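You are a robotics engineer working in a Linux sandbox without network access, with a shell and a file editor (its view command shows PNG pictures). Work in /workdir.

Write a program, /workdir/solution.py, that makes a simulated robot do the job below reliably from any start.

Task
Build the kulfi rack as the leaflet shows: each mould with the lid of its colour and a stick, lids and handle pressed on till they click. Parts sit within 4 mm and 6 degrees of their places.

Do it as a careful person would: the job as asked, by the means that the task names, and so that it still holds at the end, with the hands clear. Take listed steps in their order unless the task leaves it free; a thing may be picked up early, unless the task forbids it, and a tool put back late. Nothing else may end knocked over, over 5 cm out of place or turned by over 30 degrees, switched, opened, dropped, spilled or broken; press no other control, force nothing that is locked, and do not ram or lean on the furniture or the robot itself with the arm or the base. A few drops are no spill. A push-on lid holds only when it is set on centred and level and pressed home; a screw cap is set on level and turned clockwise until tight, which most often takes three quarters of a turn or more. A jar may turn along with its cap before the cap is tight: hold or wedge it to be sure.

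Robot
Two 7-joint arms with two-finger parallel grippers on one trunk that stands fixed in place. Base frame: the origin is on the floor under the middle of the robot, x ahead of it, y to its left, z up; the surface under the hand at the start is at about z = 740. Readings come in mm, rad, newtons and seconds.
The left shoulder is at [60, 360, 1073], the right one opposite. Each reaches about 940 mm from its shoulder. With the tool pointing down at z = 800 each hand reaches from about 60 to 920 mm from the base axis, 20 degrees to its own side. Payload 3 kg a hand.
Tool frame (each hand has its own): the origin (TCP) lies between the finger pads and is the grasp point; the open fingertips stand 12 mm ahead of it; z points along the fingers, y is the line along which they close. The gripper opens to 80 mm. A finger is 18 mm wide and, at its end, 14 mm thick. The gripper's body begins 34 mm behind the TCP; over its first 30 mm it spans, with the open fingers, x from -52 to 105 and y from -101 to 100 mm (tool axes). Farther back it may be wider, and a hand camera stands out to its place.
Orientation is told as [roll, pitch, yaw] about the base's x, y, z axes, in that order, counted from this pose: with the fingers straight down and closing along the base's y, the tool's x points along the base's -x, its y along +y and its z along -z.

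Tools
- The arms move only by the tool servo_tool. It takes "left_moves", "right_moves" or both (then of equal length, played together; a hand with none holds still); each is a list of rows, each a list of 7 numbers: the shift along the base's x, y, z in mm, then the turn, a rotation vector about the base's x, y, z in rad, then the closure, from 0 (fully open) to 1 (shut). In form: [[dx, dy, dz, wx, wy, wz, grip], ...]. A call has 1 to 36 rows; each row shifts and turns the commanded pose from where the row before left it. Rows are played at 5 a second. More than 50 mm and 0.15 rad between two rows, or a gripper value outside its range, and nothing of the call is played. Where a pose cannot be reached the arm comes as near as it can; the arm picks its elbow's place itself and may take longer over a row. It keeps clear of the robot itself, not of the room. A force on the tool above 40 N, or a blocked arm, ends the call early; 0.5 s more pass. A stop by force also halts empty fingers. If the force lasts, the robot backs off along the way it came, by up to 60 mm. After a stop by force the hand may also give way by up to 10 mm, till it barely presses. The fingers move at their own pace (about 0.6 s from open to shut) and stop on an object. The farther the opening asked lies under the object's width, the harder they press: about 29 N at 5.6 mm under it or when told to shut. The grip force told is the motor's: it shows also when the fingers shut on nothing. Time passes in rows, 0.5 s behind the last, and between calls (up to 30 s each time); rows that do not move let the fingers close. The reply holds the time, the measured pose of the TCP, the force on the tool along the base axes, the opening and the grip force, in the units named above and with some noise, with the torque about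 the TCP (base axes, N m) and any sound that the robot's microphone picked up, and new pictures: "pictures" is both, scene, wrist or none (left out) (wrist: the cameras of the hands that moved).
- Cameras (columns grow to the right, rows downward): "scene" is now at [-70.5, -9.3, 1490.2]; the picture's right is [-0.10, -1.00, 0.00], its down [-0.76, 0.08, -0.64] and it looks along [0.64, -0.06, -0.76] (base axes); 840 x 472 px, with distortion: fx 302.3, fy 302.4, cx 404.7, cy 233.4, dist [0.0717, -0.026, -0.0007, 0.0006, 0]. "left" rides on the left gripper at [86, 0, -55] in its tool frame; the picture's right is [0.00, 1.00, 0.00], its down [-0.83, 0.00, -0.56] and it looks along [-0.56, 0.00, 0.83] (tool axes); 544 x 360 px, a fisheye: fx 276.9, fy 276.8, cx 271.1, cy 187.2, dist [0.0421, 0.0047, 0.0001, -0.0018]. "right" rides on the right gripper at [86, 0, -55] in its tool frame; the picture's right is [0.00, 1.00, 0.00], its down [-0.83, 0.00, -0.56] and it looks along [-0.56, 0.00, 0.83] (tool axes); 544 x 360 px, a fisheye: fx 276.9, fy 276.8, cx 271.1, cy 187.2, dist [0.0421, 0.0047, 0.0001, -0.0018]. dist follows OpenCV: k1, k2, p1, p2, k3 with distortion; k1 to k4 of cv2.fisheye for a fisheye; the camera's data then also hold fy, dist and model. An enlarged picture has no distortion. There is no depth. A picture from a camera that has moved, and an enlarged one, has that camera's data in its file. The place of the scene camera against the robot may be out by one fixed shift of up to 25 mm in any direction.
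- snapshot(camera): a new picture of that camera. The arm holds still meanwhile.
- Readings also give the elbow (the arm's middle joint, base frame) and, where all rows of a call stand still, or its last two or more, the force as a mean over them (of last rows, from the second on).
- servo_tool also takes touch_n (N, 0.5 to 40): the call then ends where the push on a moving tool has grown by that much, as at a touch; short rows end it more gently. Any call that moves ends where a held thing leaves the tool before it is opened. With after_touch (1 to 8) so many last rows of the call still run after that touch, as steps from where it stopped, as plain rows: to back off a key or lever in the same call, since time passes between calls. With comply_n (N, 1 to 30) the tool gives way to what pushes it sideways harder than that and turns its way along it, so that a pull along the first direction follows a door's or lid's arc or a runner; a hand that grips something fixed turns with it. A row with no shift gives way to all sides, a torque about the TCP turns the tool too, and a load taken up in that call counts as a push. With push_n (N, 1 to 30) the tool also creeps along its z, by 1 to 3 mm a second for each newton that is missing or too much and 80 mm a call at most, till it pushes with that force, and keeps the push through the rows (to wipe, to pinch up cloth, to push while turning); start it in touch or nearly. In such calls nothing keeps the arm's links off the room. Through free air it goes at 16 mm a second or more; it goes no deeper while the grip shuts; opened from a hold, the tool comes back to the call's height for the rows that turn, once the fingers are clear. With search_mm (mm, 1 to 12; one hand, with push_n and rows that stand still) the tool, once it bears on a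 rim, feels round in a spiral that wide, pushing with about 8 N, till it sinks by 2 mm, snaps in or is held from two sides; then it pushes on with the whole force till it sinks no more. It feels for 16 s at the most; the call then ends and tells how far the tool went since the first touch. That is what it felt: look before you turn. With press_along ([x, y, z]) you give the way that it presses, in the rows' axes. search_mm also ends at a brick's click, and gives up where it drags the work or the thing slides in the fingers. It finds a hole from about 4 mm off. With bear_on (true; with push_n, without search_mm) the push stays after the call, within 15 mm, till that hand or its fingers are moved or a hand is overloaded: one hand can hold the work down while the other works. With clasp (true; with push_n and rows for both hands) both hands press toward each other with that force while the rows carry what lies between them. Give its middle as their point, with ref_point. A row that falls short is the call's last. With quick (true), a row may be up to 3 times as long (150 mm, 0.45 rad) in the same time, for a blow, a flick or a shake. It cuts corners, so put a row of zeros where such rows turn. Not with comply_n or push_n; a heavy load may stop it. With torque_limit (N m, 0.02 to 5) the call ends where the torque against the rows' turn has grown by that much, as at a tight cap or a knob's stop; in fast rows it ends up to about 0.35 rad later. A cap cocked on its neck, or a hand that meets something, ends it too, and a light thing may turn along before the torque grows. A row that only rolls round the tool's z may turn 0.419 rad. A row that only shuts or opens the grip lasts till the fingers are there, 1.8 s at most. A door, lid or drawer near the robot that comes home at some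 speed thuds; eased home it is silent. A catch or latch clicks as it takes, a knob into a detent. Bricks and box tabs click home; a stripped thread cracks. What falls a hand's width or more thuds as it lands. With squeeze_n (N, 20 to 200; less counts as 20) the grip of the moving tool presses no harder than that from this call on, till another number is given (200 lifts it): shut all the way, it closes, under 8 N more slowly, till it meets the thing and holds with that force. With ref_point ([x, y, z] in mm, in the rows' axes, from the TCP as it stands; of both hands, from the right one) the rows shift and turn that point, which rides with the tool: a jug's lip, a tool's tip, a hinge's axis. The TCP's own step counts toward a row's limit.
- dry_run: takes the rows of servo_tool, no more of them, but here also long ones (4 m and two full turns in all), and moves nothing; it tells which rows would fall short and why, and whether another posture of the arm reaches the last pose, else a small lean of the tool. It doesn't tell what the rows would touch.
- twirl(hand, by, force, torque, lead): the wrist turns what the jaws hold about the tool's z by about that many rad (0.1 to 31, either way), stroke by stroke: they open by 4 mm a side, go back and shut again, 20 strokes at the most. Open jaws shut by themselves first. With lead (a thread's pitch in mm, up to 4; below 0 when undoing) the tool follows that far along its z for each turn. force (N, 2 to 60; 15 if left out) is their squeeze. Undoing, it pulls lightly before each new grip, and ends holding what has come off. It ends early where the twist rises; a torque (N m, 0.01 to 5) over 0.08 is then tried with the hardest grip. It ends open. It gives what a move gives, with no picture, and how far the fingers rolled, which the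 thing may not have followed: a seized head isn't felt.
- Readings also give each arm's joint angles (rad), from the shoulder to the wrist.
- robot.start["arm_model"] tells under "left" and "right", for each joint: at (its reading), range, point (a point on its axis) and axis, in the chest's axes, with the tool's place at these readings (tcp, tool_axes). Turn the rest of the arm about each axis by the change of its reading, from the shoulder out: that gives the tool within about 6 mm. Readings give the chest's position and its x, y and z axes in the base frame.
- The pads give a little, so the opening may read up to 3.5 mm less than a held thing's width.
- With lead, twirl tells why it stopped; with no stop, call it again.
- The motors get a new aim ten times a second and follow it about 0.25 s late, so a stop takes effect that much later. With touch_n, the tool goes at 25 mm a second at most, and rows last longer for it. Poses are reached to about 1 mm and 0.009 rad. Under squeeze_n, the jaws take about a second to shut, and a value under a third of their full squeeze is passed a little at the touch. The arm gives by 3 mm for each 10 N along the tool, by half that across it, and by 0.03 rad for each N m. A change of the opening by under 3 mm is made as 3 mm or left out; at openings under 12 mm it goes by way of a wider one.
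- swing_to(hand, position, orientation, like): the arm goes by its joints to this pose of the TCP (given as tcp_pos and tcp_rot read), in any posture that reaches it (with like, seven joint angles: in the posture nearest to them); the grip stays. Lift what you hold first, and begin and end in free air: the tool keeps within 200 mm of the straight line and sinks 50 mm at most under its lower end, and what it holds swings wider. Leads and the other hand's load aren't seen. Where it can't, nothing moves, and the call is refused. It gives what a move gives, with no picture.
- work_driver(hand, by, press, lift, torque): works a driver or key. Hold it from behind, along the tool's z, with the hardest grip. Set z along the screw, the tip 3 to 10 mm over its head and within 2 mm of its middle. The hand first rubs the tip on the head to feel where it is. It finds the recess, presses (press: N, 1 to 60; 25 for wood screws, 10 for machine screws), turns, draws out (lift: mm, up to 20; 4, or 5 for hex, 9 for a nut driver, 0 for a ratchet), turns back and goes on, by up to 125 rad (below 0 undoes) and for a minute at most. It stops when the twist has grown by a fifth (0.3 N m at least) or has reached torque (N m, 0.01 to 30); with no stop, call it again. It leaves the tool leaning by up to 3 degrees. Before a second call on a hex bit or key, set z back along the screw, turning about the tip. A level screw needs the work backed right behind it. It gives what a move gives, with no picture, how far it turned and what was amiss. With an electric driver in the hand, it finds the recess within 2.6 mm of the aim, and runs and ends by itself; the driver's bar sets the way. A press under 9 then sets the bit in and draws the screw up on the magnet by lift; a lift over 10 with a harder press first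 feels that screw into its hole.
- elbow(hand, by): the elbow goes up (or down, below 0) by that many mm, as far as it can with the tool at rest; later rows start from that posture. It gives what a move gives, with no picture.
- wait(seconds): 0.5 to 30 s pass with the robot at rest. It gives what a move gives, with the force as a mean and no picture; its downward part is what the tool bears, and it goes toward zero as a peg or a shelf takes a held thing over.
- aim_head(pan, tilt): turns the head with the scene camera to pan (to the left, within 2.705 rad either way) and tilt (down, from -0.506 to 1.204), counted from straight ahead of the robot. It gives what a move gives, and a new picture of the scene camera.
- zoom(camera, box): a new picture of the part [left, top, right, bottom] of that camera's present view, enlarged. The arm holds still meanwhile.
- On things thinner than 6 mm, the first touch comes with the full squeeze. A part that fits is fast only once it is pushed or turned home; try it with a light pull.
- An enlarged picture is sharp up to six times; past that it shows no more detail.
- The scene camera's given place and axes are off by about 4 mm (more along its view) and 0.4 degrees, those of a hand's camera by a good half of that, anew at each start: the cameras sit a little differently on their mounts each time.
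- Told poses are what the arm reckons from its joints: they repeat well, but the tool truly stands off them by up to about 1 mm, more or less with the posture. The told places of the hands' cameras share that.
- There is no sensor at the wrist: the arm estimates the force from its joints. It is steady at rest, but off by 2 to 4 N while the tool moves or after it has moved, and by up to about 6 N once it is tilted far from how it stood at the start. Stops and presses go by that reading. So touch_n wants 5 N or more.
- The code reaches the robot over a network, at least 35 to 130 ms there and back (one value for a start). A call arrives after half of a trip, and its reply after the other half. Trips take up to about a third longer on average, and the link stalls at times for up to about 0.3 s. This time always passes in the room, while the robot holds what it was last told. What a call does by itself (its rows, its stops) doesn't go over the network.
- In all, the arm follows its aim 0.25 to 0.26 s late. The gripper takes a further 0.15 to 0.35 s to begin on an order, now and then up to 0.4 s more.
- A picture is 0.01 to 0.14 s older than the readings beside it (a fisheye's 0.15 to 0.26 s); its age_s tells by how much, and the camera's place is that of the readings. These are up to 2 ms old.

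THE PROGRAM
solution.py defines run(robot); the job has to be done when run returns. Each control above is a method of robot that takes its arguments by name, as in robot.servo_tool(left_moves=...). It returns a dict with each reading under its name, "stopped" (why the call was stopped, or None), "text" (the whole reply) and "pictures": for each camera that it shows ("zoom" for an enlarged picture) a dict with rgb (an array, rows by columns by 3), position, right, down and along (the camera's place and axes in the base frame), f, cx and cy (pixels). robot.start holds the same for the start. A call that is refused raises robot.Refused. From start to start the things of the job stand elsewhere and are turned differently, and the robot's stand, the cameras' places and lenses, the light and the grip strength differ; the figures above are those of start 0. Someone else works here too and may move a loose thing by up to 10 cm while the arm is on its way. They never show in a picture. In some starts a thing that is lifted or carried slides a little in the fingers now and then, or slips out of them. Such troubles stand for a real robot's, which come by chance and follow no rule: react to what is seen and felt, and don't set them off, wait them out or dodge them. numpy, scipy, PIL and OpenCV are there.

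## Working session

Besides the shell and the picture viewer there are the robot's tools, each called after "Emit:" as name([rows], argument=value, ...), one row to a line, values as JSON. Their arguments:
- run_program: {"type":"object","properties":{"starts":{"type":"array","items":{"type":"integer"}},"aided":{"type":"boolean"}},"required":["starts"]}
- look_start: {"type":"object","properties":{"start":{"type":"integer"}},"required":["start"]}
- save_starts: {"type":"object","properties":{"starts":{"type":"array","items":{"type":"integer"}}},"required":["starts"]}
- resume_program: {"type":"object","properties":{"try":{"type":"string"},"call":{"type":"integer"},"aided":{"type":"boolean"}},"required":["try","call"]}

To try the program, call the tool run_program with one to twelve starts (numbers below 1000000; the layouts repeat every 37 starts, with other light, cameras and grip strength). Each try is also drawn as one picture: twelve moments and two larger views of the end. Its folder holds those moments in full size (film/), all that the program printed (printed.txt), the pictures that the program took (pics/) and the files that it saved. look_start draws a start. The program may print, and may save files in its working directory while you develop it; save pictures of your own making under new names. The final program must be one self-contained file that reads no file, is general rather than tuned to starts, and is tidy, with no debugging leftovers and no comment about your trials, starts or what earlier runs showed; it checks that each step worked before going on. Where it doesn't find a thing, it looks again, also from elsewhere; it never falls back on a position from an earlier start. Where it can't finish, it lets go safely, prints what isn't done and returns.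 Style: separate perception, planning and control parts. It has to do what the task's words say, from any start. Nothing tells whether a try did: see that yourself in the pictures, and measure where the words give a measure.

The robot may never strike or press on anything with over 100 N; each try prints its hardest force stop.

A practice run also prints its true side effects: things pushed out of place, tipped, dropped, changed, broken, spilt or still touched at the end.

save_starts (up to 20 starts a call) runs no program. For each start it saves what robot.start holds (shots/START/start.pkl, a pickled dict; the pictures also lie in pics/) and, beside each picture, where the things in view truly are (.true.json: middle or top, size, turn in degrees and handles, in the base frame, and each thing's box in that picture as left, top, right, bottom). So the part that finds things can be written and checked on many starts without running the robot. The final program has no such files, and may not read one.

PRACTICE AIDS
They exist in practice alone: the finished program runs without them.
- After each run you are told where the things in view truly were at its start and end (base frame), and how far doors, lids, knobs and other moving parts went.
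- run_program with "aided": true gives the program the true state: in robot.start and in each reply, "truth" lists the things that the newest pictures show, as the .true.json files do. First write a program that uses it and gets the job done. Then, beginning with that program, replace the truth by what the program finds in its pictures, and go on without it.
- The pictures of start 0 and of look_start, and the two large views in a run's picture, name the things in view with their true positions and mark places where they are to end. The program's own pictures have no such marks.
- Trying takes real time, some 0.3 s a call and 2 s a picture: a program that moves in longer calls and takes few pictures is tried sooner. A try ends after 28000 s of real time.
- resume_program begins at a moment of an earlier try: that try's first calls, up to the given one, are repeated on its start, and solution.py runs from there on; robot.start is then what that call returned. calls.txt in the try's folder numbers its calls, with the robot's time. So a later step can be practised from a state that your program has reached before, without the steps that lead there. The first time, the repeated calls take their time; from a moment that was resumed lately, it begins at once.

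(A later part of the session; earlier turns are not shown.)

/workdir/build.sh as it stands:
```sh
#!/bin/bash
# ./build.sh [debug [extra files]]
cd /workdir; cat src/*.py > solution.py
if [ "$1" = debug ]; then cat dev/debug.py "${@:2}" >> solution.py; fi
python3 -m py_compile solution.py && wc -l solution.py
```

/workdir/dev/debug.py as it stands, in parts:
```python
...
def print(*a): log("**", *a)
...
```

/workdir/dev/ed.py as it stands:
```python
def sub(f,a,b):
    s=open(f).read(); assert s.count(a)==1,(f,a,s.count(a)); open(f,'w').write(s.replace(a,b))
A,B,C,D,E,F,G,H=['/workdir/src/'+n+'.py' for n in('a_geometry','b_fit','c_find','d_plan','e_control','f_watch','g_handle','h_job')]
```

```bash
cd /workdir; awk '$1>=2777 && $1<=2856' runs/035_start3/log.txt | grep -E "fit|\*\*" | grep -E "green|\*\*" | cut -c1-150 | awk '{ if ($3!="find" || $6>"q0.45") print }' | head -50; cat dev/fits.py | head -30
```

```text
 2777 ** DROPPED green mould [776.8 143.8 874.9] gap 0.0
 2777 ** green mould: the green mould slipped out of the fingers
 2777 ** locate green mould [776.8 143.8 874.9]
 2783  fit1190 guess green mould q0.16 d [-9.7 -2.5  0. ] lean 0.1 dyaw -0.0 ERR [ 62.1 -20.3  24.7] tilt 85
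 2783  fit1191 find green mould q0.72 d [-1.3  1.1  0.1] lean 85.5 dyaw -5.5 ERR [0.6 1.  0.4] tilt 85
 2786  fit1192 inspect green mould q0.61 d [-0.2  0.2  0. ] lean 85.5 dyaw -0.6 ERR [0.4 1.2 0.4] tilt 85
 2790  fit1193 guess green mould q0.19 d [-1.6  4.9  0. ] lean 0.1 dyaw -0.0 ERR [ 70.2 -12.8  24.7] tilt 85
 2790  fit1195 find green mould q0.72 d [0.1 1.7 0.1] lean 85.5 dyaw -6.2 ERR [0.5 0.1 0.4] tilt 85
 2796  fit1196 inspect green mould q0.61 d [0.2 0.7 0. ] lean 85.5 dyaw 0.2 ERR [0.7 0.7 0.4] tilt 85
 2803  fit1197 guess green mould q0.20 d [ 6.   4.2 -0. ] lean 0.1 dyaw 0.0 ERR [ 77.8 -13.5  24.7] tilt 85
 2803  fit1201 find green mould q0.74 d [1.9 3.1 0. ] lean 85.5 dyaw -0.8 ERR [0.8 0.  0.4] tilt 85
 2812  fit1202 inspect green mould q0.59 d [-0.1  0.7  0. ] lean 85.5 dyaw -0.1 ERR [0.7 0.7 0.4] tilt 85
 2818  fit1203 guess green mould q0.25 d [10.1  7.2  0. ] lean 0.1 dyaw -0.0 ERR [ 81.9 -10.6  24.7] tilt 85
 2818  fit1212 find green mould q0.53 d [-6.8 -7.   0. ] lean 85.5 dyaw 6.0 ERR [ 339.  -611.8    0.3] tilt 85
 2818  fit1213 find green mould q0.56 d [-4.3  1.9 -0. ] lean 85.5 dyaw -5.5 ERR [ 348.5 -564.2    0.3] tilt 85
 2818  fit1214 find green mould q0.48 d [ 5.4 -6.4  0. ] lean 85.5 dyaw -18.9 ERR [  39.7 -355.5    0.3] tilt 85
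 2818  fit1216 guess green mould q0.31 d [ -6.  -11.1  -0. ] lean 0.1 dyaw -0.0 ERR [ 65.8 -28.9  24.7] tilt 85
 2818  fit1223 find green mould q0.47 d [  4.7 -10.3  -0. ] lean 85.5 dyaw 13.2 ERR [487.  246.1   0.3] tilt 85
 2818  fit1224 find green mould q0.51 d [  5.4 -12.7  -0. ] lean 85.5 dyaw 1.4 ERR [ 347.7 -617.5    0.3] tilt 85
 2818  fit1226 find green mould q0.64 d [-11.    2.9   0. ] lean 85.5 dyaw -7.0 ERR [ 345.3 -563.2    0.3] tilt 85
 2818  fit1227 find green mould q0.51 d [12.7  1.8  0. ] lean 85.5 dyaw 15.4 ERR [  22.4 -371.9    0.3] tilt 85
 2818  fit1228 find green mould q0.49 d [ 5.1 -2.8  0. ] lean 85.5 dyaw -8.4 ERR [  39.5 -355.4    0.3] tilt 85
 2818  fit1229 guess green mould q0.30 d [-1.3 -2.4 -0. ] lean 0.1 dyaw 0.0 ERR [ 70.6 -20.1  24.7] tilt 85
 2818  fit1230 find green mould q0.46 d [-2.8  1.1  0.1] lean 0.0 dyaw 0.0 ERR [-381.4 -372.6   24.6] tilt 85
 2818  fit1237 find green mould q0.55 d [ 4.5 -6.5 -0. ] lean 85.5 dyaw 15.1 ERR [  14.2 -380.2    0.3] tilt 85
 2818  fit1238 find green mould q0.54 d [13.1  4.9  0. ] lean 85.5 dyaw -8.7 ERR [  47.4 -347.7    0.3] tilt 85
 2818  fit1239 find green mould q0.80 d [ 3.6 -3.6  0. ] lean 85.5 dyaw -12.5 ERR [3.  0.8 0.3] tilt 85
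 2818  fit1240 find green mould q0.47 d [11.1  5.1 -0. ] lean 85.5 dyaw -3.5 ERR [-7.  -8.   0.3] tilt 85
 2849  fit1242 inspect green mould q0.61 d [-2.1  0.2  0. ] lean 85.5 dyaw 1.2 ERR [0.9 1.  0.4] tilt 85
 2855  fit1243 inspect green mould q0.16 d [4.8 7.1 0. ] lean 0.0 dyaw 0.0 ERR [-376.7 -365.5   24.6] tilt 85
 2855 ** located green mould False [782.8 153.3 782.8] lean 0
 2855 ** LANDED green mould False [-277.2  -41.9   42.4] lean 0 dir 154 TRUE [-245.5 -108.9   17.8] 85
 2855 ** locate green mould [776.8 143.8 874.9]
from util import *
import pickle, os
def shape_of(S,name):
    return dict(post=S.POST,deck=S.DECK,mould=S.MOULD,lid=S.LID,stick=S.STICK,base=S.BASE,handle=S.HANDLE,holder=S.HOLDER,leaflet=S.LEAFLET,prop=S.LEAFLET_PROP,tray=S.TRAY)[name.split()[-1]]
_idx={}
def views_of(S,run,f):
    if run not in _idx:
        _idx[run]=[(p,json.load(open(p))) for p in sorted(glob.glob(run+'/pics/*.json')) if 'true' not in p]
    out=[]
    for n,(pos,ff,cam) in enumerate(zip(f['positions'],f['fs'],f['cams'])):
        c=[(np.abs(np.array(d['position'])-pos).sum()+abs(d['f']-ff)+(abs(d['cx']-f['cxs'][n][0])+abs(d['cy']-f['cxs'][n][1])),p) for p,d in _idx[run]]
        c.sort(key=lambda a:a[0]); best=[p for e,p in c if e<c[0][0]+1e-6]
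        v=S.View(load(best[min(n,len(best)-1)][:-5]),fingers=[S.Fingers(*x) for x in f['fingers'][n]]); v.pose=cam; out.append(v)
    return out
def others_of(S,f): return [S.Thing(n,shape_of(S,n),p) for n,p in f['others']]
def get(S,run,i):
    f=pickle.load(open(run+'/fits.pkl','rb'))[i]; W=S.World(); t=W.add(f['name'],shape_of(S,f['name']),f['pose'],f['colour'])
    for n,p in f['riders']: W.add(n,shape_of(S,n),t.pose@p,carrier=t)
    return f,views_of(S,run,f),W.assembly(t),others_of(S,f)
if __name__=='__main__':
    S=module(); ims=[]
    for a in sys.argv[1:]:
        if 'start' in a: run='/workdir/runs/'+a; continue
        f,vs,t,o=get(S,run,int(a))
        for v in vs: ims.append(draw(S,v,[(t,o)],2,'%s %s %s q%.2f'%(run.split('start')[1],a,t.name,f['q']),crop=490))
    sheet(ims,3)
```

```bash
cd /workdir; sed -n 140,293p src/c_find.py
```

```text
        yaws = np.arange(0, stance.turn, 1.2 * step / span)
        scores = np.array([colour_score(view, stance, thing.colour, x, y, np.full(len(x), yaw))
                           for yaw in yaws])
    else:
        yaws = np.arctan2(view.eye[1] - y, view.eye[0] - x)
        scores = colour_score(view, stance, thing.colour, x, y, yaws)[None]
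    turns, places = np.nonzero(scores)
    scores = scores[turns, places]
    x, y, yaws = x[places], y[places], yaws[turns if stance.turn else places]
    while scores.any():
        best = scores.argmax()
        yield scores[best], upright(x[best], y[best], 0, yaws[best]) @ stance.rest
        same = np.hypot(x - x[best], y - y[best]) < 20
        scores[same & (abs(wrap(yaws - yaws[best])) < np.pi / 2)] = 0


def resting_freedom(thing, reach, height=0.3):
    """Freedom of a thing that rests on something: it may lie off sideways and be turned."""
    spins = thing.shape.round and abs(thing.pose[2, 2]) > 0.98
    turn = 0 if spins else min(reach / span_of(thing), 0.3)
    return Freedom(make_pose(thing.middle), (reach, reach, height * (height > 2), 0, 0, turn),
                   (2 * reach, 2 * reach, height, 0.002, 0.002, 2 * turn + 1e-3))


def standing_freedom(thing, reach, focus=None):
    """The same for a known thing: a stick may lean, and a long part counts most at the focus."""
    if thing.shape is STICK and abs(thing.pose[2, 2]) > 0.9:
        return Freedom(make_pose(thing.middle - 45 * UP), (reach / 2, reach / 2, 0, 0.06, 0.06, 0),
                       (reach / 2.5, reach / 2.5, 0.3, 0.04, 0.04, 1e-3))
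    if focus is not None and not thing.shape.round:
        return Freedom(make_pose(focus), (reach, reach, 0, 0, 0, 0.02),
                       (2 * reach, 2 * reach, 0.3, 0.002, 0.002, 0.03))
    return resting_freedom(thing, reach)


def seated_freedom(thing):
    """Freedom of a thing that was just set down, and may stand high or lean."""
    freedom = standing_freedom(thing, 4)
    return replace(freedom, ranges=(4, 4, 4, *freedom.ranges[3:]),
                   sigmas=(4, 4, 2, 0.03, 0.03, freedom.sigmas[5]))


def held_freedom(tool, slide):
    """Freedom of a thing between the fingers: it may slide and swivel along the pads."""
    return Freedom(tool, np.array((4, 0, 7, 0, 0.12, 0)) * slide,
                   (1.5 * slide ** 2, 0.8, 1.5 * slide ** 2, 0.01 * slide, 0.05 * slide ** 2, 0.01))


def ray_freedom(thing, view):
    """Freedom of a thing whose distance from the camera is told by its size alone."""
    frame = shifted(view.pose, thing.middle - view.eye)
    return Freedom(frame, (4, 4, 35, 0, 0, 0), (20, 20, 60, 0.007, 0.007, 0.02))


def loose_freedom(thing, view):
    """Freedom of a thing that one view has shown, and that may lean or lie on something."""
    ray = unit(view.eye - thing.middle)
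    across = unit(np.cross(thing.pose[:3, 2 if thing.shape.round else 0], ray))
    frame = make_pose(thing.middle)
    frame[:3, :3] = np.c_[across, np.cross(ray, across), ray]
    if thing.shape is STICK:
        return Freedom(frame, (0, 20, 60, 0.8, 0, 0), (8, 40, 80, 1.0, 0.05, 0.2))
    dip = min(16 / thing.shape.radius, 0.4)
    return Freedom(frame, (0, 0, 20, dip, 0.25 * (not thing.shape.round), 0),
                   (8, 8, 25, 0.4, 0.05 if thing.shape.round else 0.4, 0.2))


def leaning_freedom(thing):
    """Freedom of a round part that may stand aslant."""
    return Freedom(make_pose(thing.middle), (14, 14, 0, 0.45, 0.45, 0), (15, 15, 3, 0.4, 0.4, 1e-3))


def hidden_share(view, thing, others):
    """How much of a thing's upper side lies behind other things or outside the view."""
    top = thing.points[thing.points[:, 2] >= np.median(thing.points[:, 2]) - 0.1][::3]
    return 1 - view.sees(top, others).mean()


def vetted(fit, views, thing, others):
    """The fit, counting for less if the thing's colour lacks there or it is sunk in the table."""
    there, shares = replace(thing, pose=fit.pose), []
    if there.points[:, 2].min() < TABLE - 5:
        return Fit(fit.pose)
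    if not len(thing.shape.marks):
        return fit
    marks = carry(fit.pose, thing.shape.marks)
    for view in views:
        columns, rows = np.rint(view.project(marks[view.sees(marks, others)])).astype(int).T
        shares += list(view.paint(thing.shape.paint or thing.colour)[rows, columns])
    return replace(fit, quality=fit.quality * min(np.mean(shares or 0) / 0.3, 1))


def is_taken(thing, others):
    """Whether another thing is known to be at this thing's place."""
    if thing.shape is STICK:
        return any(np.mean(cKDTree(other.points).query(thing.points)[0] < 8) > 0.5
                   for other in others if other.shape is STICK)
    return any(np.linalg.norm(other.middle - thing.middle) < 14 for other in others
               if other.shape is thing.shape or other.colour == thing.colour != "")


def find(view, thing, stance, centre, radius, others=(), height=0.3):
    """Where the view may show the thing near the centre, the best fit first."""
    fits = []
    for colours, pose in itertools.islice(spot(view, thing, stance, centre, radius), 25):
        there = replace(thing, pose=pose)
        if len(fits) == 6 or any(fit.quality > 0.9 * colours ** 0.5 for fit in fits):
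            break
        end_on = thing.shape is STICK and abs(unit(view.eye - there.middle) @ pose[:3, 2]) > 0.9
        if hidden_share(view, there, others) < 0.6 and not is_taken(there, others) and not end_on:
            freedom = resting_freedom(there, 10, height)
            fit = measure([view], there, freedom, others, tries=1 + (stance.turn > 0))
            fits.append(Fit(fit.pose, fit.quality * colours ** 0.5))
    return best_of(fits)


def best_of(fits):
    return sorted(fits, key=lambda fit: -fit.quality)


def guess(view, thing, stances, centre, radius, others):
    """Where the view may show a missing thing: near its last pose, or in any stance."""
    fits = [measure([view], thing, standing_freedom(thing, reach), others)
            for reach in (12, 110)[:1 + (not thing.shape.round)]]
    fits = [vetted(fit, [view], thing, others) for fit in fits
            if not is_taken(replace(thing, pose=fit.pose), others)]
    for stance in stances:
        fits += find(view, thing, stance, centre, radius, others)
    return best_of(fits)


def confirm(views, thing, others):
    """Fits a guess from the first view to all views: as it was if that holds, else freely."""
    freedoms = [standing_freedom(thing, 4), loose_freedom(thing, views[0])]
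    if thing.shape.round and abs(thing.pose[2, 2]) > 0.7:
        freedoms.append(leaning_freedom(thing))
    rested, *freer = [vetted(measure(views, thing, freedom, others), views, thing, others)
                      for freedom in freedoms]
    freest = max(freer, key=lambda fit: fit.support)
    return freest if freest.support > 1.13 * max(rested.support, 0) else rested


def find_wall(view, leaflet):
    """The pale wall behind the leaflet, which stands where the table ends."""
    depths = np.arange(160, 300, 2)
    points = carry(leaflet, spread(np.arange(260, 331, 10), depths, [0]))
    pixels = np.rint(view.project(points)).astype(int)
    shown = view.shows(pixels, 0)
    pixels[~shown] = 0
    pale = np.where(shown, view.paint("pale")[pixels[:, 1], pixels[:, 0]], 1)
    depth = depths[np.argmax(pale.reshape(-1, len(depths)).mean(0) > 0.5)]
    return leaflet @ make_pose((0, depth - 4, 0), (np.pi / 2, 0, 0))
```

```bash
cd /workdir/dev; python3 fits.py 035_start3 1191 1192 1239 2>&1 | tail -3
```

```text
(no output)
```

View /tmp/m.png

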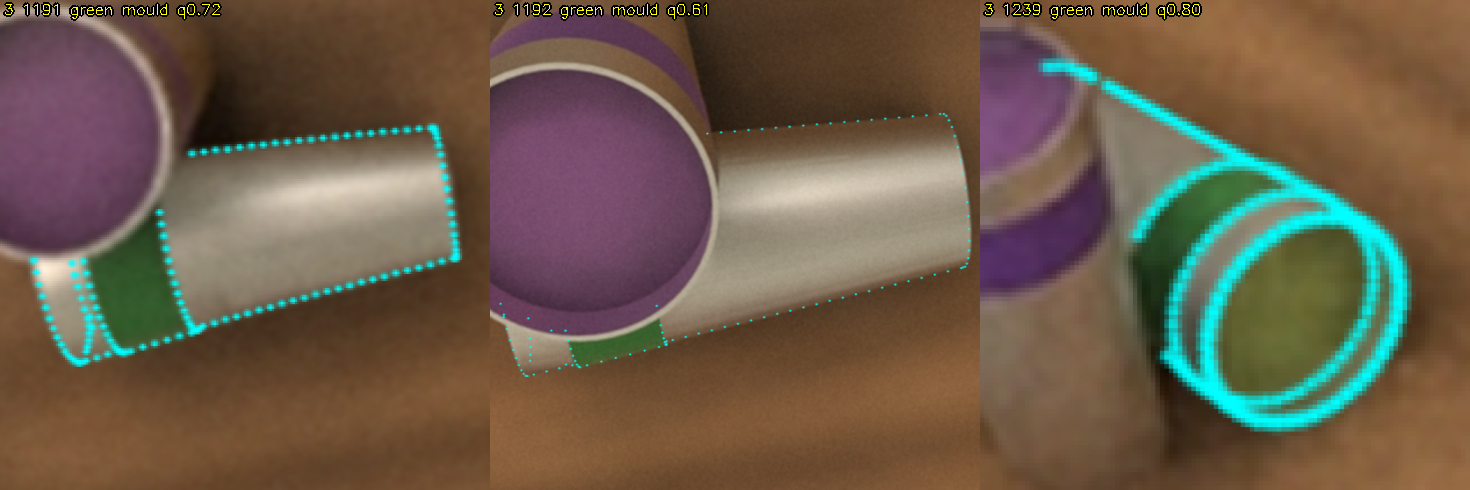

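```bash
cd /workdir/dev; cat > /tmp/e4.py <<'EOF'
from ed import *
sub(C,'''    return replace(fit, quality=fit.quality * min(np.mean(shares or 0) / 0.3, 1))
''','''    return replace(fit, quality=fit.quality * (min(np.mean(shares) / 0.3, 1) if shares else 0.5))
''')
sub(C,'''"""The fit, counting for less if the thing's colour lacks there or it is sunk in the table."""''','''"""The fit, counting for less if the thing's colour doesn't show or it is sunk in the table."""''')
EOF
PYTHONPATH=. python3 /tmp/e4.py; cd ..; awk 'length>100 {print FILENAME": "FNR}' src/*.py; ./build.sh; rm -rf dev/src_v37; cp -r src dev/src_v37
```

```text
2813 solution.py
```

Emit:
run_program(starts=[135,136,137,138,139,140,141,142,143,144,145,146])

```text
start 135: the program ran to its end; ended at 776 s after 412 calls; force stops 0; side effects: none; picture: runs/037_start135/film.png
truly, at the start (base frame, mm): kulfi rack base middle [645.0, -87.0, 753.0], turned -135.0 degrees; rack post middle [520.0, -268.0, 782.0], turned -138.0 degrees; rack post middle [467.0, -317.0, 782.0], turned -138.0 degrees; holed deck middle [529.0, 8.0, 762.0], turned -128.0 degrees; orange kulfi mould middle [644.0, 159.0, 782.0], turned -28.0 degrees; bamboo stick middle [560.0, -286.0, 810.0], turned -138.0 degrees; green kulfi mould middle [799.0, 60.0, 782.0], turned 106.0 degrees; bamboo stick middle [533.0, -310.0, 810.0], turned -138.0 degrees; pink kulfi mould middle [743.0, 127.0, 782.0], turned -176.0 degrees; bamboo stick middle [507.0, -334.0, 810.0], turned -138.0 degrees; purple kulfi mould middle [730.0, 219.0, 782.0], turned -80.0 degrees; bamboo stick middle [480.0, -358.0, 810.0], turned -138.0 degrees; orange mould lid middle [429.0, -213.0, 749.0], turned -13.0 degrees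; green mould lid middle [352.0, -149.0, 749.0], turned 104.0 degrees; pink mould lid middle [382.0, -285.0, 749.0], turned -31.0 degrees; purple mould lid middle [595.0, -345.0, 749.0], turned 146.0 degrees
truly, at the end (base frame, mm): kulfi rack base middle [645.0, -87.0, 753.0], turned -135.0 degrees; rack post middle [732.0, -1.0, 784.0], turned -23.0 degrees; rack post middle [559.0, -174.0, 784.0], turned 31.0 degrees; holed deck middle [645.0, -88.0, 800.0], turned 45.0 degrees; orange kulfi mould middle [701.0, -29.0, 792.0], turned -55.0 degrees; bamboo stick middle [701.0, -29.0, 817.0], turned -133.0 degrees; green kulfi mould middle [663.0, -68.0, 792.0], turned 125.0 degrees; bamboo stick middle [628.0, -107.0, 817.0], turned -129.0 degrees; pink kulfi mould middle [627.0, -107.0, 792.0], turned -177.0 degrees; bamboo stick middle [663.0, -69.0, 817.0], turned -129.0 degrees; purple kulfi mould middle [590.0, -145.0, 792.0], turned -103.0 degrees; bamboo stick middle [589.0, -145.0, 817.0], turned -135.0 degrees; orange mould lid middle [701.0, -29.0, 837.0], turned -12.0 degrees; green mould lid middle [663.0, -68.0, 837.0], turned 109.0 degrees; pink mould lid middle [627.0, -107.0, 837.0], turned -29.0 degrees; purple mould lid middle [590.0, -145.0, 837.0], turned 69.0 degrees
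The rack is built.

start 136: the program ran to its end; ended at 751 s after 400 calls; force stops 0; side effects: none; picture: runs/037_start136/film.png
truly, at the start (base frame, mm): kulfi rack base middle [637.0, -142.0, 753.0], turned -132.0 degrees; rack post middle [548.0, -370.0, 782.0], turned -150.0 degrees; rack post middle [486.0, -406.0, 782.0], turned -150.0 degrees; holed deck middle [483.0, -18.0, 762.0], turned -137.0 degrees; orange kulfi mould middle [623.0, 125.0, 782.0], turned 144.0 degrees; bamboo stick middle [583.0, -395.0, 810.0], turned -150.0 degrees; green kulfi mould middle [739.0, 19.0, 782.0], turned 92.0 degrees; bamboo stick middle [552.0, -414.0, 810.0], turned -150.0 degrees; pink kulfi mould middle [835.0, -28.0, 782.0], turned 130.0 degrees; bamboo stick middle [521.0, -432.0, 810.0], turned -150.0 degrees; purple kulfi mould middle [792.0, 109.0, 782.0], turned -89.0 degrees; bamboo stick middle [490.0, -450.0, 810.0], turned -150.0 degrees; orange mould lid middle [267.0, -255.0, 749.0], turned 62.0 degrees; green mould lid middle [343.0, -220.0, 749.0], turned -43.0 degrees; pink mould lid middle [384.0, -372.0, 749.0], turned -30.0 degrees; purple mould lid middle [449.0, -320.0, 749.0], turned -154.0 degrees
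truly, at the end (base frame, mm): kulfi rack base middle [637.0, -142.0, 753.0], turned -132.0 degrees; rack post middle [554.0, -233.0, 784.0], turned -116.0 degrees; rack post middle [719.0, -52.0, 784.0], turned -64.0 degrees; holed deck middle [637.0, -142.0, 800.0], turned 48.0 degrees; orange kulfi mould middle [690.0, -82.0, 792.0], turned 144.0 degrees; bamboo stick middle [618.0, -163.0, 818.0], turned -140.0 degrees; green kulfi mould middle [654.0, -122.0, 792.0], turned 101.0 degrees; bamboo stick middle [654.0, -123.0, 817.0], turned -140.0 degrees; pink kulfi mould middle [619.0, -163.0, 792.0], turned 125.0 degrees; bamboo stick middle [690.0, -83.0, 817.0], turned -140.0 degrees; purple kulfi mould middle [582.0, -202.0, 792.0], turned -95.0 degrees; bamboo stick middle [582.0, -202.0, 817.0], turned -147.0 degrees; orange mould lid middle [690.0, -82.0, 837.0], turned 64.0 degrees; green mould lid middle [654.0, -122.0, 837.0], turned -42.0 degrees; pink mould lid middle [619.0, -163.0, 837.0], turned -11.0 degrees; purple mould lid middle [582.0, -202.0, 837.0], turned -157.0 degrees
The rack is built.

start 137: the program ran to its end; ended at 742 s after 393 calls; force stops 0; side effects: none; picture: runs/037_start137/film.png
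truly, at the start (base frame, mm): kulfi rack base middle [560.0, 31.0, 753.0], turned -86.0 degrees; rack post middle [594.0, -180.0, 782.0], turned -97.0 degrees; rack post middle [586.0, -252.0, 782.0], turned -97.0 degrees; holed deck middle [422.0, 35.0, 762.0], turned -90.0 degrees; orange kulfi mould middle [590.0, 274.0, 782.0], turned 66.0 degrees; bamboo stick middle [636.0, -167.0, 810.0], turned -97.0 degrees; green kulfi mould middle [440.0, 321.0, 782.0], turned 87.0 degrees; bamboo stick middle [632.0, -203.0, 810.0], turned -97.0 degrees; pink kulfi mould middle [516.0, 269.0, 782.0], turned 155.0 degrees; bamboo stick middle [628.0, -238.0, 810.0], turned -97.0 degrees; purple kulfi mould middle [552.0, 372.0, 782.0], turned -67.0 degrees; bamboo stick middle [624.0, -274.0, 810.0], turned -97.0 degrees; orange mould lid middle [406.0, -256.0, 749.0], turned -162.0 degrees; green mould lid middle [426.0, -159.0, 749.0], turned -120.0 degrees; pink mould lid middle [513.0, -254.0, 749.0], turned 151.0 degrees; purple mould lid middle [500.0, -161.0, 749.0], turned -88.0 degrees
truly, at the end (base frame, mm): kulfi rack base middle [560.0, 31.0, 753.0], turned -86.0 degrees; rack post middle [552.0, 152.0, 784.0], turned 64.0 degrees; rack post middle [568.0, -91.0, 784.0], turned -85.0 degrees; holed deck middle [560.0, 30.0, 800.0], turned 94.0 degrees; orange kulfi mould middle [554.0, 110.0, 792.0], turned 85.0 degrees; bamboo stick middle [567.0, -51.0, 817.0], turned -92.0 degrees; green kulfi mould middle [557.0, 57.0, 792.0], turned 111.0 degrees; bamboo stick middle [561.0, 2.0, 817.0], turned -91.0 degrees; pink kulfi mould middle [562.0, 3.0, 792.0], turned -180.0 degrees; bamboo stick middle [557.0, 57.0, 817.0], turned -91.0 degrees; purple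 kulfi mould middle [566.0, -51.0, 792.0], turned -64.0 degrees; bamboo stick middle [554.0, 110.0, 817.0], turned -88.0 degrees; orange mould lid middle [554.0, 110.0, 837.0], turned -129.0 degrees; green mould lid middle [557.0, 57.0, 837.0], turned -105.0 degrees; pink mould lid middle [562.0, 3.0, 837.0], turned 171.0 degrees; purple mould lid middle [566.0, -51.0, 837.0], turned -91.0 degrees
The rack is built.

start 138: the program ran to its end; ended at 830 s after 415 calls; force stops 0; side effects: none; picture: runs/037_start138/film.png
truly, at the start (base frame, mm): kulfi rack base middle [736.0, 33.0, 753.0], turned 30.0 degrees; rack post middle [587.0, -116.0, 782.0], turned -130.0 degrees; rack post middle [541.0, -172.0, 782.0], turned -130.0 degrees; holed deck middle [587.0, 130.0, 762.0], turned -133.0 degrees; orange kulfi mould middle [728.0, 268.0, 782.0], turned -100.0 degrees; bamboo stick middle [629.0, -128.0, 810.0], turned -130.0 degrees; green kulfi mould middle [859.0, 313.0, 782.0], turned -69.0 degrees; bamboo stick middle [606.0, -156.0, 810.0], turned -130.0 degrees; pink kulfi mould middle [943.0, 241.0, 782.0], turned 45.0 degrees; bamboo stick middle [583.0, -184.0, 810.0], turned -130.0 degrees; purple kulfi mould middle [913.0, 149.0, 782.0], turned -15.0 degrees; bamboo stick middle [560.0, -211.0, 810.0], turned -130.0 degrees; orange mould lid middle [443.0, -29.0, 749.0], turned 166.0 degrees; green mould lid middle [399.0, -110.0, 749.0], turned -151.0 degrees; pink mould lid middle [673.0, -319.0, 749.0], turned -32.0 degrees; purple mould lid middle [708.0, -195.0, 749.0], turned 37.0 degrees
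truly, at the end (base frame, mm): kulfi rack base middle [736.0, 33.0, 753.0], turned 30.0 degrees; rack post middle [841.0, 95.0, 784.0], turned -99.0 degrees; rack post middle [630.0, -28.0, 784.0], turned 21.0 degrees; holed deck middle [736.0, 34.0, 800.0], turned 30.0 degrees; orange kulfi mould middle [807.0, 74.0, 792.0], turned -80.0 degrees; bamboo stick middle [807.0, 74.0, 817.0], turned -73.0 degrees; green kulfi mould middle [759.0, 48.0, 792.0], turned -73.0 degrees; bamboo stick middle [665.0, -8.0, 817.0], turned -127.0 degrees; pink kulfi mould middle [712.0, 20.0, 792.0], turned 122.0 degrees; bamboo stick middle [712.0, 20.0, 817.0], turned -135.0 degrees; purple kulfi mould middle [665.0, -8.0, 792.0], turned 60.0 degrees; bamboo stick middle [759.0, 48.0, 817.0], turned -128.0 degrees; orange mould lid middle [807.0, 74.0, 837.0], turned 170.0 degrees; green mould lid middle [759.0, 48.0, 837.0], turned -174.0 degrees; pink mould lid middle [712.0, 20.0, 837.0], turned -23.0 degrees; purple mould lid middle [665.0, -8.0, 837.0], turned 22.0 degrees
The rack is built.

start 139: the program ran to its end; ended at 769 s after 400 calls; force stops 0; side effects: none; picture: runs/037_start139/film.png
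truly, at the start (base frame, mm): kulfi rack base middle [596.0, 76.0, 753.0], turned 113.0 degrees; rack post middle [581.0, -172.0, 782.0], turned -108.0 degrees; rack post middle [558.0, -241.0, 782.0], turned -108.0 degrees; holed deck middle [404.0, 21.0, 762.0], turned -87.0 degrees; orange kulfi mould middle [646.0, 308.0, 782.0], turned -168.0 degrees; bamboo stick middle [624.0, -168.0, 810.0], turned -108.0 degrees; green kulfi mould middle [383.0, 299.0, 782.0], turned -59.0 degrees; bamboo stick middle [613.0, -202.0, 810.0], turned -108.0 degrees; pink kulfi mould middle [563.0, 327.0, 782.0], turned -60.0 degrees; bamboo stick middle [602.0, -236.0, 810.0], turned -108.0 degrees; purple kulfi mould middle [482.0, 346.0, 782.0], turned -123.0 degrees; bamboo stick middle [590.0, -270.0, 810.0], turned -108.0 degrees; orange mould lid middle [484.0, -279.0, 749.0], turned -84.0 degrees; green mould lid middle [459.0, -185.0, 749.0], turned 1.0 degrees; pink mould lid middle [794.0, -198.0, 749.0], turned -102.0 degrees; purple mould lid middle [710.0, -217.0, 749.0], turned -123.0 degrees
truly, at the end (base frame, mm): kulfi rack base middle [596.0, 76.0, 753.0], turned 113.0 degrees; rack post middle [644.0, -36.0, 784.0], turned -52.0 degrees; rack post middle [549.0, 188.0, 784.0], turned -105.0 degrees; holed deck middle [596.0, 75.0, 800.0], turned -67.0 degrees; orange kulfi mould middle [565.0, 150.0, 792.0], turned -170.0 degrees; bamboo stick middle [628.0, 2.0, 817.0], turned -119.0 degrees; green kulfi mould middle [585.0, 100.0, 792.0], turned -86.0 degrees; bamboo stick middle [607.0, 51.0, 817.0], turned -112.0 degrees; pink kulfi mould middle [606.0, 51.0, 792.0], turned -80.0 degrees; bamboo stick middle [586.0, 100.0, 817.0], turned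 -108.0 degrees; purple kulfi mould middle [627.0, 1.0, 792.0], turned -134.0 degrees; bamboo stick middle [565.0, 150.0, 817.0], turned -108.0 degrees; orange mould lid middle [565.0, 150.0, 837.0], turned -63.0 degrees; green mould lid middle [585.0, 100.0, 837.0], turned 14.0 degrees; pink mould lid middle [606.0, 51.0, 837.0], turned -70.0 degrees; purple mould lid middle [627.0, 1.0, 837.0], turned -123.0 degrees
The rack is built.

start 140: the program ran to its end; ended at 800 s after 408 calls; force stops 0; side effects: none; picture: runs/037_start140/film.png
truly, at the start (base frame, mm): kulfi rack base middle [725.0, -5.0, 753.0], turned -129.0 degrees; rack post middle [582.0, -146.0, 782.0], turned -136.0 degrees; rack post middle [530.0, -196.0, 782.0], turned -136.0 degrees; holed deck middle [603.0, 73.0, 762.0], turned -133.0 degrees; orange kulfi mould middle [784.0, 203.0, 782.0], turned -44.0 degrees; bamboo stick middle [623.0, -163.0, 810.0], turned -136.0 degrees; green kulfi mould middle [802.0, 315.0, 782.0], turned 146.0 degrees; bamboo stick middle [597.0, -187.0, 810.0], turned -136.0 degrees; pink kulfi mould middle [866.0, 181.0, 782.0], turned 87.0 degrees; bamboo stick middle [571.0, -212.0, 810.0], turned -136.0 degrees; purple kulfi mould middle [917.0, 124.0, 782.0], turned -51.0 degrees; bamboo stick middle [545.0, -237.0, 810.0], turned -136.0 degrees; orange mould lid middle [391.0, -134.0, 749.0], turned -66.0 degrees; green mould lid middle [442.0, -69.0, 749.0], turned -132.0 degrees; pink mould lid middle [446.0, -189.0, 749.0], turned -156.0 degrees; purple mould lid middle [397.0, -3.0, 749.0], turned 88.0 degrees
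truly, at the end (base frame, mm): kulfi rack base middle [725.0, -5.0, 753.0], turned -129.0 degrees; rack post middle [648.0, -100.0, 784.0], turned 88.0 degrees; rack post middle [801.0, 91.0, 784.0], turned -76.0 degrees; holed deck middle [726.0, -5.0, 800.0], turned 51.0 degrees; orange kulfi mould middle [777.0, 58.0, 792.0], turned -45.0 degrees; bamboo stick middle [676.0, -68.0, 817.0], turned -137.0 degrees; green kulfi mould middle [743.0, 17.0, 792.0], turned 169.0 degrees; bamboo stick middle [710.0, -27.0, 817.0], turned -138.0 degrees; pink kulfi mould middle [709.0, -26.0, 792.0], turned 171.0 degrees; bamboo stick middle [743.0, 16.0, 817.0], turned -137.0 degrees; purple kulfi mould middle [676.0, -68.0, 792.0], turned 38.0 degrees; bamboo stick middle [777.0, 58.0, 817.0], turned -137.0 degrees; orange mould lid middle [777.0, 58.0, 837.0], turned -126.0 degrees; green mould lid middle [743.0, 17.0, 837.0], turned -133.0 degrees; pink mould lid middle [709.0, -26.0, 837.0], turned -159.0 degrees; purple mould lid middle [676.0, -68.0, 837.0], turned 80.0 degrees
The rack is built.

start 141: the program ran to its end; ended at 3664 s after 1565 calls; force stops 0; side effects: none; picture: runs/037_start141/film.png
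truly, at the start (base frame, mm): kulfi rack base middle [699.0, -13.0, 753.0], turned -137.0 degrees; rack post middle [633.0, -255.0, 782.0], turned -112.0 degrees; rack post middle [606.0, -321.0, 782.0], turned -112.0 degrees; holed deck middle [606.0, 80.0, 762.0], turned -135.0 degrees; orange kulfi mould middle [799.0, 282.0, 782.0], turned 82.0 degrees; bamboo stick middle [677.0, -253.0, 810.0], turned -112.0 degrees; green kulfi mould middle [827.0, 128.0, 782.0], turned 97.0 degrees; bamboo stick middle [663.0, -286.0, 810.0], turned -112.0 degrees; pink kulfi mould middle [894.0, 195.0, 782.0], turned 171.0 degrees; bamboo stick middle [650.0, -320.0, 810.0], turned -112.0 degrees; purple kulfi mould middle [743.0, 227.0, 782.0], turned -173.0 degrees; bamboo stick middle [636.0, -353.0, 810.0], turned -112.0 degrees; orange mould lid middle [415.0, -120.0, 749.0], turned 92.0 degrees; green mould lid middle [450.0, -21.0, 749.0], turned 41.0 degrees; pink mould lid middle [548.0, -214.0, 749.0], turned 45.0 degrees; purple mould lid middle [537.0, -136.0, 749.0], turned -46.0 degrees
truly, at the end (base frame, mm): kulfi rack base middle [699.0, -13.0, 753.0], turned -137.0 degrees; rack post middle [788.0, 71.0, 784.0], turned 5.0 degrees; rack post middle [611.0, -97.0, 784.0], turned -31.0 degrees; holed deck middle [699.0, -14.0, 800.0], turned 43.0 degrees; orange kulfi mould middle [757.0, 42.0, 792.0], turned 62.0 degrees; bamboo stick middle [810.0, -102.0, 742.0], turned -47.0 degrees; green kulfi mould middle [720.0, 5.0, 792.0], turned -173.0 degrees; bamboo stick middle [686.0, -99.0, 742.0], turned 127.0 degrees; pink kulfi mould middle [678.0, -32.0, 792.0], turned -97.0 degrees; bamboo stick middle [720.0, 4.0, 817.0], turned -75.0 degrees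; purple kulfi mould middle [641.0, -70.0, 792.0], turned 163.0 degrees; bamboo stick middle [757.0, 41.0, 817.0], turned -108.0 degrees; orange mould lid middle [757.0, 42.0, 837.0], turned 43.0 degrees; green mould lid middle [720.0, 5.0, 837.0], turned 36.0 degrees; pink mould lid middle [678.0, -32.0, 837.0], turned 48.0 degrees; purple mould lid middle [641.0, -70.0, 837.0], turned -49.0 degrees
orange stick: the stick slipped out of the fingers
purple stick: the stick slipped out of the fingers
pink stick: the stick slipped out of the fingers
pink stick: no part can be brought there
pink stick: no part can be brought there
pink stick: no part can be brought there
pink stick: no part can be brought there
pink stick: no part can be brought there
pink stick: no part can be brought there
pink stick: no part can be brought there
purple stick: no part can be brought there
purple stick: no part can be brought there
purple stick: no part can be brought there
purple stick: no part can be brought there
purple stick: no part can be brought there
purple stick: no part can be brought there
purple stick: no part can be brought there
purple stick: no part can be brought there
purple stick: no part can be brought there
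Giving up: the next step can't be done
Not done: pink stick, purple stick, handle

start 142: the program ran to its end; ended at 752 s after 405 calls; force stops 0; side effects: none; picture: runs/037_start142/film.png
truly, at the start (base frame, mm): kulfi rack base middle [671.0, 14.0, 753.0], turned -131.0 degrees; rack post middle [640.0, -218.0, 782.0], turned -110.0 degrees; rack post middle [615.0, -286.0, 782.0], turned -110.0 degrees; holed deck middle [555.0, 128.0, 762.0], turned -134.0 degrees; orange kulfi mould middle [785.0, 273.0, 782.0], turned 69.0 degrees; bamboo stick middle [684.0, -216.0, 810.0], turned -110.0 degrees; green kulfi mould middle [692.0, 262.0, 782.0], turned 132.0 degrees; bamboo stick middle [671.0, -249.0, 810.0], turned -110.0 degrees; pink kulfi mould middle [921.0, 195.0, 782.0], turned -68.0 degrees; bamboo stick middle [659.0, -283.0, 810.0], turned -110.0 degrees; purple kulfi mould middle [790.0, 185.0, 782.0], turned -41.0 degrees; bamboo stick middle [646.0, -317.0, 810.0], turned -110.0 degrees; orange mould lid middle [441.0, -72.0, 749.0], turned 32.0 degrees; green mould lid middle [382.0, -24.0, 749.0], turned -57.0 degrees; pink mould lid middle [568.0, -171.0, 749.0], turned 9.0 degrees; purple mould lid middle [486.0, -136.0, 749.0], turned -66.0 degrees
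truly, at the end (base frame, mm): kulfi rack base middle [671.0, 14.0, 753.0], turned -131.0 degrees; rack post middle [752.0, 106.0, 784.0], turned -10.0 degrees; rack post middle [591.0, -78.0, 784.0], turned -108.0 degrees; holed deck middle [672.0, 14.0, 800.0], turned 49.0 degrees; orange kulfi mould middle [726.0, 74.0, 792.0], turned 70.0 degrees; bamboo stick middle [619.0, -48.0, 817.0], turned -109.0 degrees; green kulfi mould middle [690.0, 33.0, 792.0], turned 94.0 degrees; bamboo stick middle [690.0, 33.0, 817.0], turned -102.0 degrees; pink kulfi mould middle [655.0, -7.0, 792.0], turned -1.0 degrees; bamboo stick middle [726.0, 74.0, 817.0], turned -109.0 degrees; purple kulfi mould middle [618.0, -48.0, 792.0], turned -34.0 degrees; bamboo stick middle [656.0, -7.0, 817.0], turned -102.0 degrees; orange mould lid middle [726.0, 74.0, 837.0], turned 28.0 degrees; green mould lid middle [690.0, 33.0, 837.0], turned -66.0 degrees; pink mould lid middle [655.0, -7.0, 837.0], turned 11.0 degrees; purple mould lid middle [618.0, -48.0, 837.0], turned -64.0 degrees
The rack is built.

start 143: the program ran to its end; ended at 752 s after 403 calls; force stops 0; side effects: none; picture: runs/037_start143/film.png
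truly, at the start (base frame, mm): kulfi rack base middle [749.0, -92.0, 753.0], turned -135.0 degrees; rack post middle [591.0, -289.0, 782.0], turned -131.0 degrees; rack post middle [544.0, -344.0, 782.0], turned -131.0 degrees; holed deck middle [591.0, 7.0, 762.0], turned -135.0 degrees; orange kulfi mould middle [910.0, 46.0, 782.0], turned 83.0 degrees; bamboo stick middle [633.0, -302.0, 810.0], turned -131.0 degrees; green kulfi mould middle [718.0, 163.0, 782.0], turned -38.0 degrees; bamboo stick middle [610.0, -329.0, 810.0], turned -131.0 degrees; pink kulfi mould middle [812.0, 112.0, 782.0], turned -77.0 degrees; bamboo stick middle [586.0, -356.0, 810.0], turned -131.0 degrees; purple kulfi mould middle [797.0, 214.0, 782.0], turned 157.0 degrees; bamboo stick middle [563.0, -383.0, 810.0], turned -131.0 degrees; orange mould lid middle [413.0, -239.0, 749.0], turned 16.0 degrees; green mould lid middle [431.0, -114.0, 749.0], turned 89.0 degrees; pink mould lid middle [502.0, -274.0, 749.0], turned 96.0 degrees; purple mould lid middle [570.0, -192.0, 749.0], turned -129.0 degrees
truly, at the end (base frame, mm): kulfi rack base middle [749.0, -92.0, 753.0], turned -135.0 degrees; rack post middle [662.0, -178.0, 784.0], turned -98.0 degrees; rack post middle [836.0, -6.0, 784.0], turned -53.0 degrees; holed deck middle [750.0, -91.0, 800.0], turned 45.0 degrees; orange kulfi mould middle [808.0, -33.0, 792.0], turned 80.0 degrees; bamboo stick middle [808.0, -33.0, 817.0], turned -125.0 degrees; green kulfi mould middle [769.0, -72.0, 792.0], turned -5.0 degrees; bamboo stick middle [731.0, -111.0, 817.0], turned -128.0 degrees; pink kulfi mould middle [731.0, -112.0, 792.0], turned -77.0 degrees; bamboo stick middle [693.0, -149.0, 817.0], turned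 -127.0 degrees; purple kulfi mould middle [692.0, -150.0, 792.0], turned 158.0 degrees; bamboo stick middle [769.0, -72.0, 817.0], turned -123.0 degrees; orange mould lid middle [808.0, -33.0, 837.0], turned 118.0 degrees; green mould lid middle [769.0, -72.0, 837.0], turned 86.0 degrees; pink mould lid middle [731.0, -112.0, 837.0], turned 84.0 degrees; purple mould lid middle [692.0, -150.0, 837.0], turned -127.0 degrees
The rack is built.

start 144: the program ran to its end; ended at 850 s after 445 calls; force stops 0; side effects: none; picture: runs/037_start144/film.png
truly, at the start (base frame, mm): kulfi rack base middle [665.0, 29.0, 753.0], turned -86.0 degrees; rack post middle [710.0, -171.0, 782.0], turned -92.0 degrees; rack post middle [707.0, -243.0, 782.0], turned -92.0 degrees; holed deck middle [522.0, 35.0, 762.0], turned -90.0 degrees; orange kulfi mould middle [687.0, 259.0, 782.0], turned 73.0 degrees; bamboo stick middle [750.0, -155.0, 810.0], turned -92.0 degrees; green kulfi mould middle [655.0, 345.0, 782.0], turned 7.0 degrees; bamboo stick middle [749.0, -191.0, 810.0], turned -92.0 degrees; pink kulfi mould middle [532.0, 299.0, 782.0], turned -94.0 degrees; bamboo stick middle [748.0, -226.0, 810.0], turned -92.0 degrees; purple kulfi mould middle [598.0, 235.0, 782.0], turned 94.0 degrees; bamboo stick middle [746.0, -263.0, 810.0], turned -92.0 degrees; orange mould lid middle [635.0, -252.0, 749.0], turned 73.0 degrees; green mould lid middle [511.0, -156.0, 749.0], turned 115.0 degrees; pink mould lid middle [866.0, -156.0, 749.0], turned -154.0 degrees; purple mould lid middle [607.0, -165.0, 749.0], turned -90.0 degrees
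truly, at the end (base frame, mm): kulfi rack base middle [665.0, 29.0, 753.0], turned -87.0 degrees; rack post middle [672.0, -92.0, 784.0], turned -59.0 degrees; rack post middle [658.0, 151.0, 784.0], turned 34.0 degrees; holed deck middle [666.0, 29.0, 800.0], turned 94.0 degrees; orange kulfi mould middle [662.0, 110.0, 792.0], turned 97.0 degrees; bamboo stick middle [672.0, -51.0, 817.0], turned -88.0 degrees; green kulfi mould middle [665.0, 56.0, 792.0], turned -158.0 degrees; bamboo stick middle [668.0, 1.0, 817.0], turned -88.0 degrees; pink kulfi mould middle [668.0, 2.0, 792.0], turned -77.0 degrees; bamboo stick middle [664.0, 56.0, 817.0], turned -88.0 degrees; purple kulfi mould middle [671.0, -51.0, 792.0], turned 101.0 degrees; bamboo stick middle [662.0, 110.0, 817.0], turned -95.0 degrees; orange mould lid middle [662.0, 110.0, 837.0], turned 90.0 degrees; green mould lid middle [665.0, 56.0, 837.0], turned 112.0 degrees; pink mould lid middle [668.0, 2.0, 837.0], turned -110.0 degrees; purple mould lid middle [671.0, -51.0, 837.0], turned -86.0 degrees
green mould: the green mould slipped out of the fingers
The rack is built.

start 145: the program ran to its end; ended at 770 s after 401 calls; force stops 0; side effects: none; picture: runs/037_start145/film.png
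truly, at the start (base frame, mm): kulfi rack base middle [606.0, -9.0, 753.0], turned -95.0 degrees; rack post middle [597.0, -236.0, 782.0], turned -79.0 degrees; rack post middle [610.0, -306.0, 782.0], turned -79.0 degrees; holed deck middle [467.0, -3.0, 762.0], turned -92.0 degrees; orange kulfi mould middle [669.0, 205.0, 782.0], turned 128.0 degrees; bamboo stick middle [633.0, -211.0, 810.0], turned -79.0 degrees; green kulfi mould middle [544.0, 257.0, 782.0], turned -160.0 degrees; bamboo stick middle [639.0, -246.0, 810.0], turned -79.0 degrees; pink kulfi mould middle [691.0, 279.0, 782.0], turned 104.0 degrees; bamboo stick middle [646.0, -281.0, 810.0], turned -79.0 degrees; purple kulfi mould middle [469.0, 247.0, 782.0], turned -29.0 degrees; bamboo stick middle [653.0, -317.0, 810.0], turned -79.0 degrees; orange mould lid middle [433.0, -310.0, 749.0], turned 68.0 degrees; green mould lid middle [446.0, -214.0, 749.0], turned 170.0 degrees; pink mould lid middle [524.0, -299.0, 749.0], turned 146.0 degrees; purple mould lid middle [517.0, -213.0, 749.0], turned 78.0 degrees
truly, at the end (base frame, mm): kulfi rack base middle [606.0, -9.0, 753.0], turned -95.0 degrees; rack post middle [595.0, -130.0, 784.0], turned 144.0 degrees; rack post middle [617.0, 113.0, 784.0], turned 18.0 degrees; holed deck middle [606.0, -10.0, 800.0], turned 85.0 degrees; orange kulfi mould middle [612.0, 71.0, 792.0], turned 147.0 degrees; bamboo stick middle [600.0, -91.0, 817.0], turned -82.0 degrees; green kulfi mould middle [609.0, 16.0, 792.0], turned 95.0 degrees; bamboo stick middle [603.0, -38.0, 817.0], turned -82.0 degrees; pink kulfi mould middle [603.0, -37.0, 792.0], turned 122.0 degrees; bamboo stick middle [609.0, 17.0, 817.0], turned -81.0 degrees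; purple kulfi mould middle [599.0, -91.0, 792.0], turned -8.0 degrees; bamboo stick middle [613.0, 71.0, 817.0], turned -82.0 degrees; orange mould lid middle [612.0, 71.0, 837.0], turned 82.0 degrees; green mould lid middle [609.0, 16.0, 837.0], turned 179.0 degrees; pink mould lid middle [603.0, -37.0, 837.0], turned 152.0 degrees; purple mould lid middle [599.0, -91.0, 837.0], turned 76.0 degrees
The rack is built.

start 146: the program ran to its end; ended at 888 s after 454 calls; force stops 0; side effects: none; picture: runs/037_start146/film.png
truly, at the start (base frame, mm): kulfi rack base middle [530.0, 345.0, 753.0], turned -74.0 degrees; rack post middle [543.0, 109.0, 782.0], turned -86.0 degrees; rack post middle [549.0, 37.0, 782.0], turned -86.0 degrees; holed deck middle [363.0, 337.0, 762.0], turned -92.0 degrees; orange kulfi mould middle [483.0, 560.0, 782.0], turned 168.0 degrees; bamboo stick middle [582.0, 130.0, 810.0], turned -86.0 degrees; green kulfi mould middle [434.0, 640.0, 782.0], turned 175.0 degrees; bamboo stick middle [585.0, 94.0, 810.0], turned -86.0 degrees; pink kulfi mould middle [591.0, 584.0, 782.0], turned -35.0 degrees; bamboo stick middle [587.0, 58.0, 810.0], turned -86.0 degrees; purple kulfi mould middle [365.0, 577.0, 782.0], turned -119.0 degrees; bamboo stick middle [590.0, 22.0, 810.0], turned -86.0 degrees; orange mould lid middle [761.0, 73.0, 749.0], turned 65.0 degrees; green mould lid middle [341.0, 92.0, 749.0], turned -178.0 degrees; pink mould lid middle [454.0, 64.0, 749.0], turned -176.0 degrees; purple mould lid middle [424.0, 150.0, 749.0], turned -109.0 degrees
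truly, at the end (base frame, mm): kulfi rack base middle [530.0, 345.0, 753.0], turned -74.0 degrees; rack post middle [497.0, 462.0, 784.0], turned 172.0 degrees; rack post middle [563.0, 227.0, 784.0], turned 172.0 degrees; holed deck middle [530.0, 345.0, 800.0], turned -74.0 degrees; orange kulfi mould middle [508.0, 423.0, 792.0], turned 164.0 degrees; bamboo stick middle [508.0, 422.0, 817.0], turned 46.0 degrees; green kulfi mould middle [524.0, 372.0, 792.0], turned 149.0 degrees; bamboo stick middle [523.0, 372.0, 817.0], turned -87.0 degrees; pink kulfi mould middle [537.0, 320.0, 792.0], turned -50.0 degrees; bamboo stick middle [537.0, 320.0, 817.0], turned -75.0 degrees; purple kulfi mould middle [551.0, 268.0, 792.0], turned -92.0 degrees; bamboo stick middle [551.0, 268.0, 817.0], turned -75.0 degrees; orange mould lid middle [508.0, 423.0, 837.0], turned 67.0 degrees; green mould lid middle [523.0, 372.0, 837.0], turned -175.0 degrees; pink mould lid middle [537.0, 320.0, 837.0], turned -174.0 degrees; purple mould lid middle [551.0, 268.0, 837.0], turned -103.0 degrees
handle: the fingers have no room at the handle
The rack is built.
```

```bash
cd /workdir; ls runs/037_start141 runs/037_start141/film; python3 - <<'EOF'
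from PIL import Image
im=Image.open('runs/037_start141/film.png'); print(im.size)
EOF
```

```text
runs/037_start141:
calls.txt
film
film.png
pics
printed.txt
solution.py

runs/037_start141/film:
00_0s.png
01_98s.png
02_172s.png
03_344s.png
04_663s.png
05_923s.png
06_1266s.png
07_1568s.png
08_2158s.png
09_2948s.png
10_3269s.png
11_3664s.png
(1280, 1000)
```

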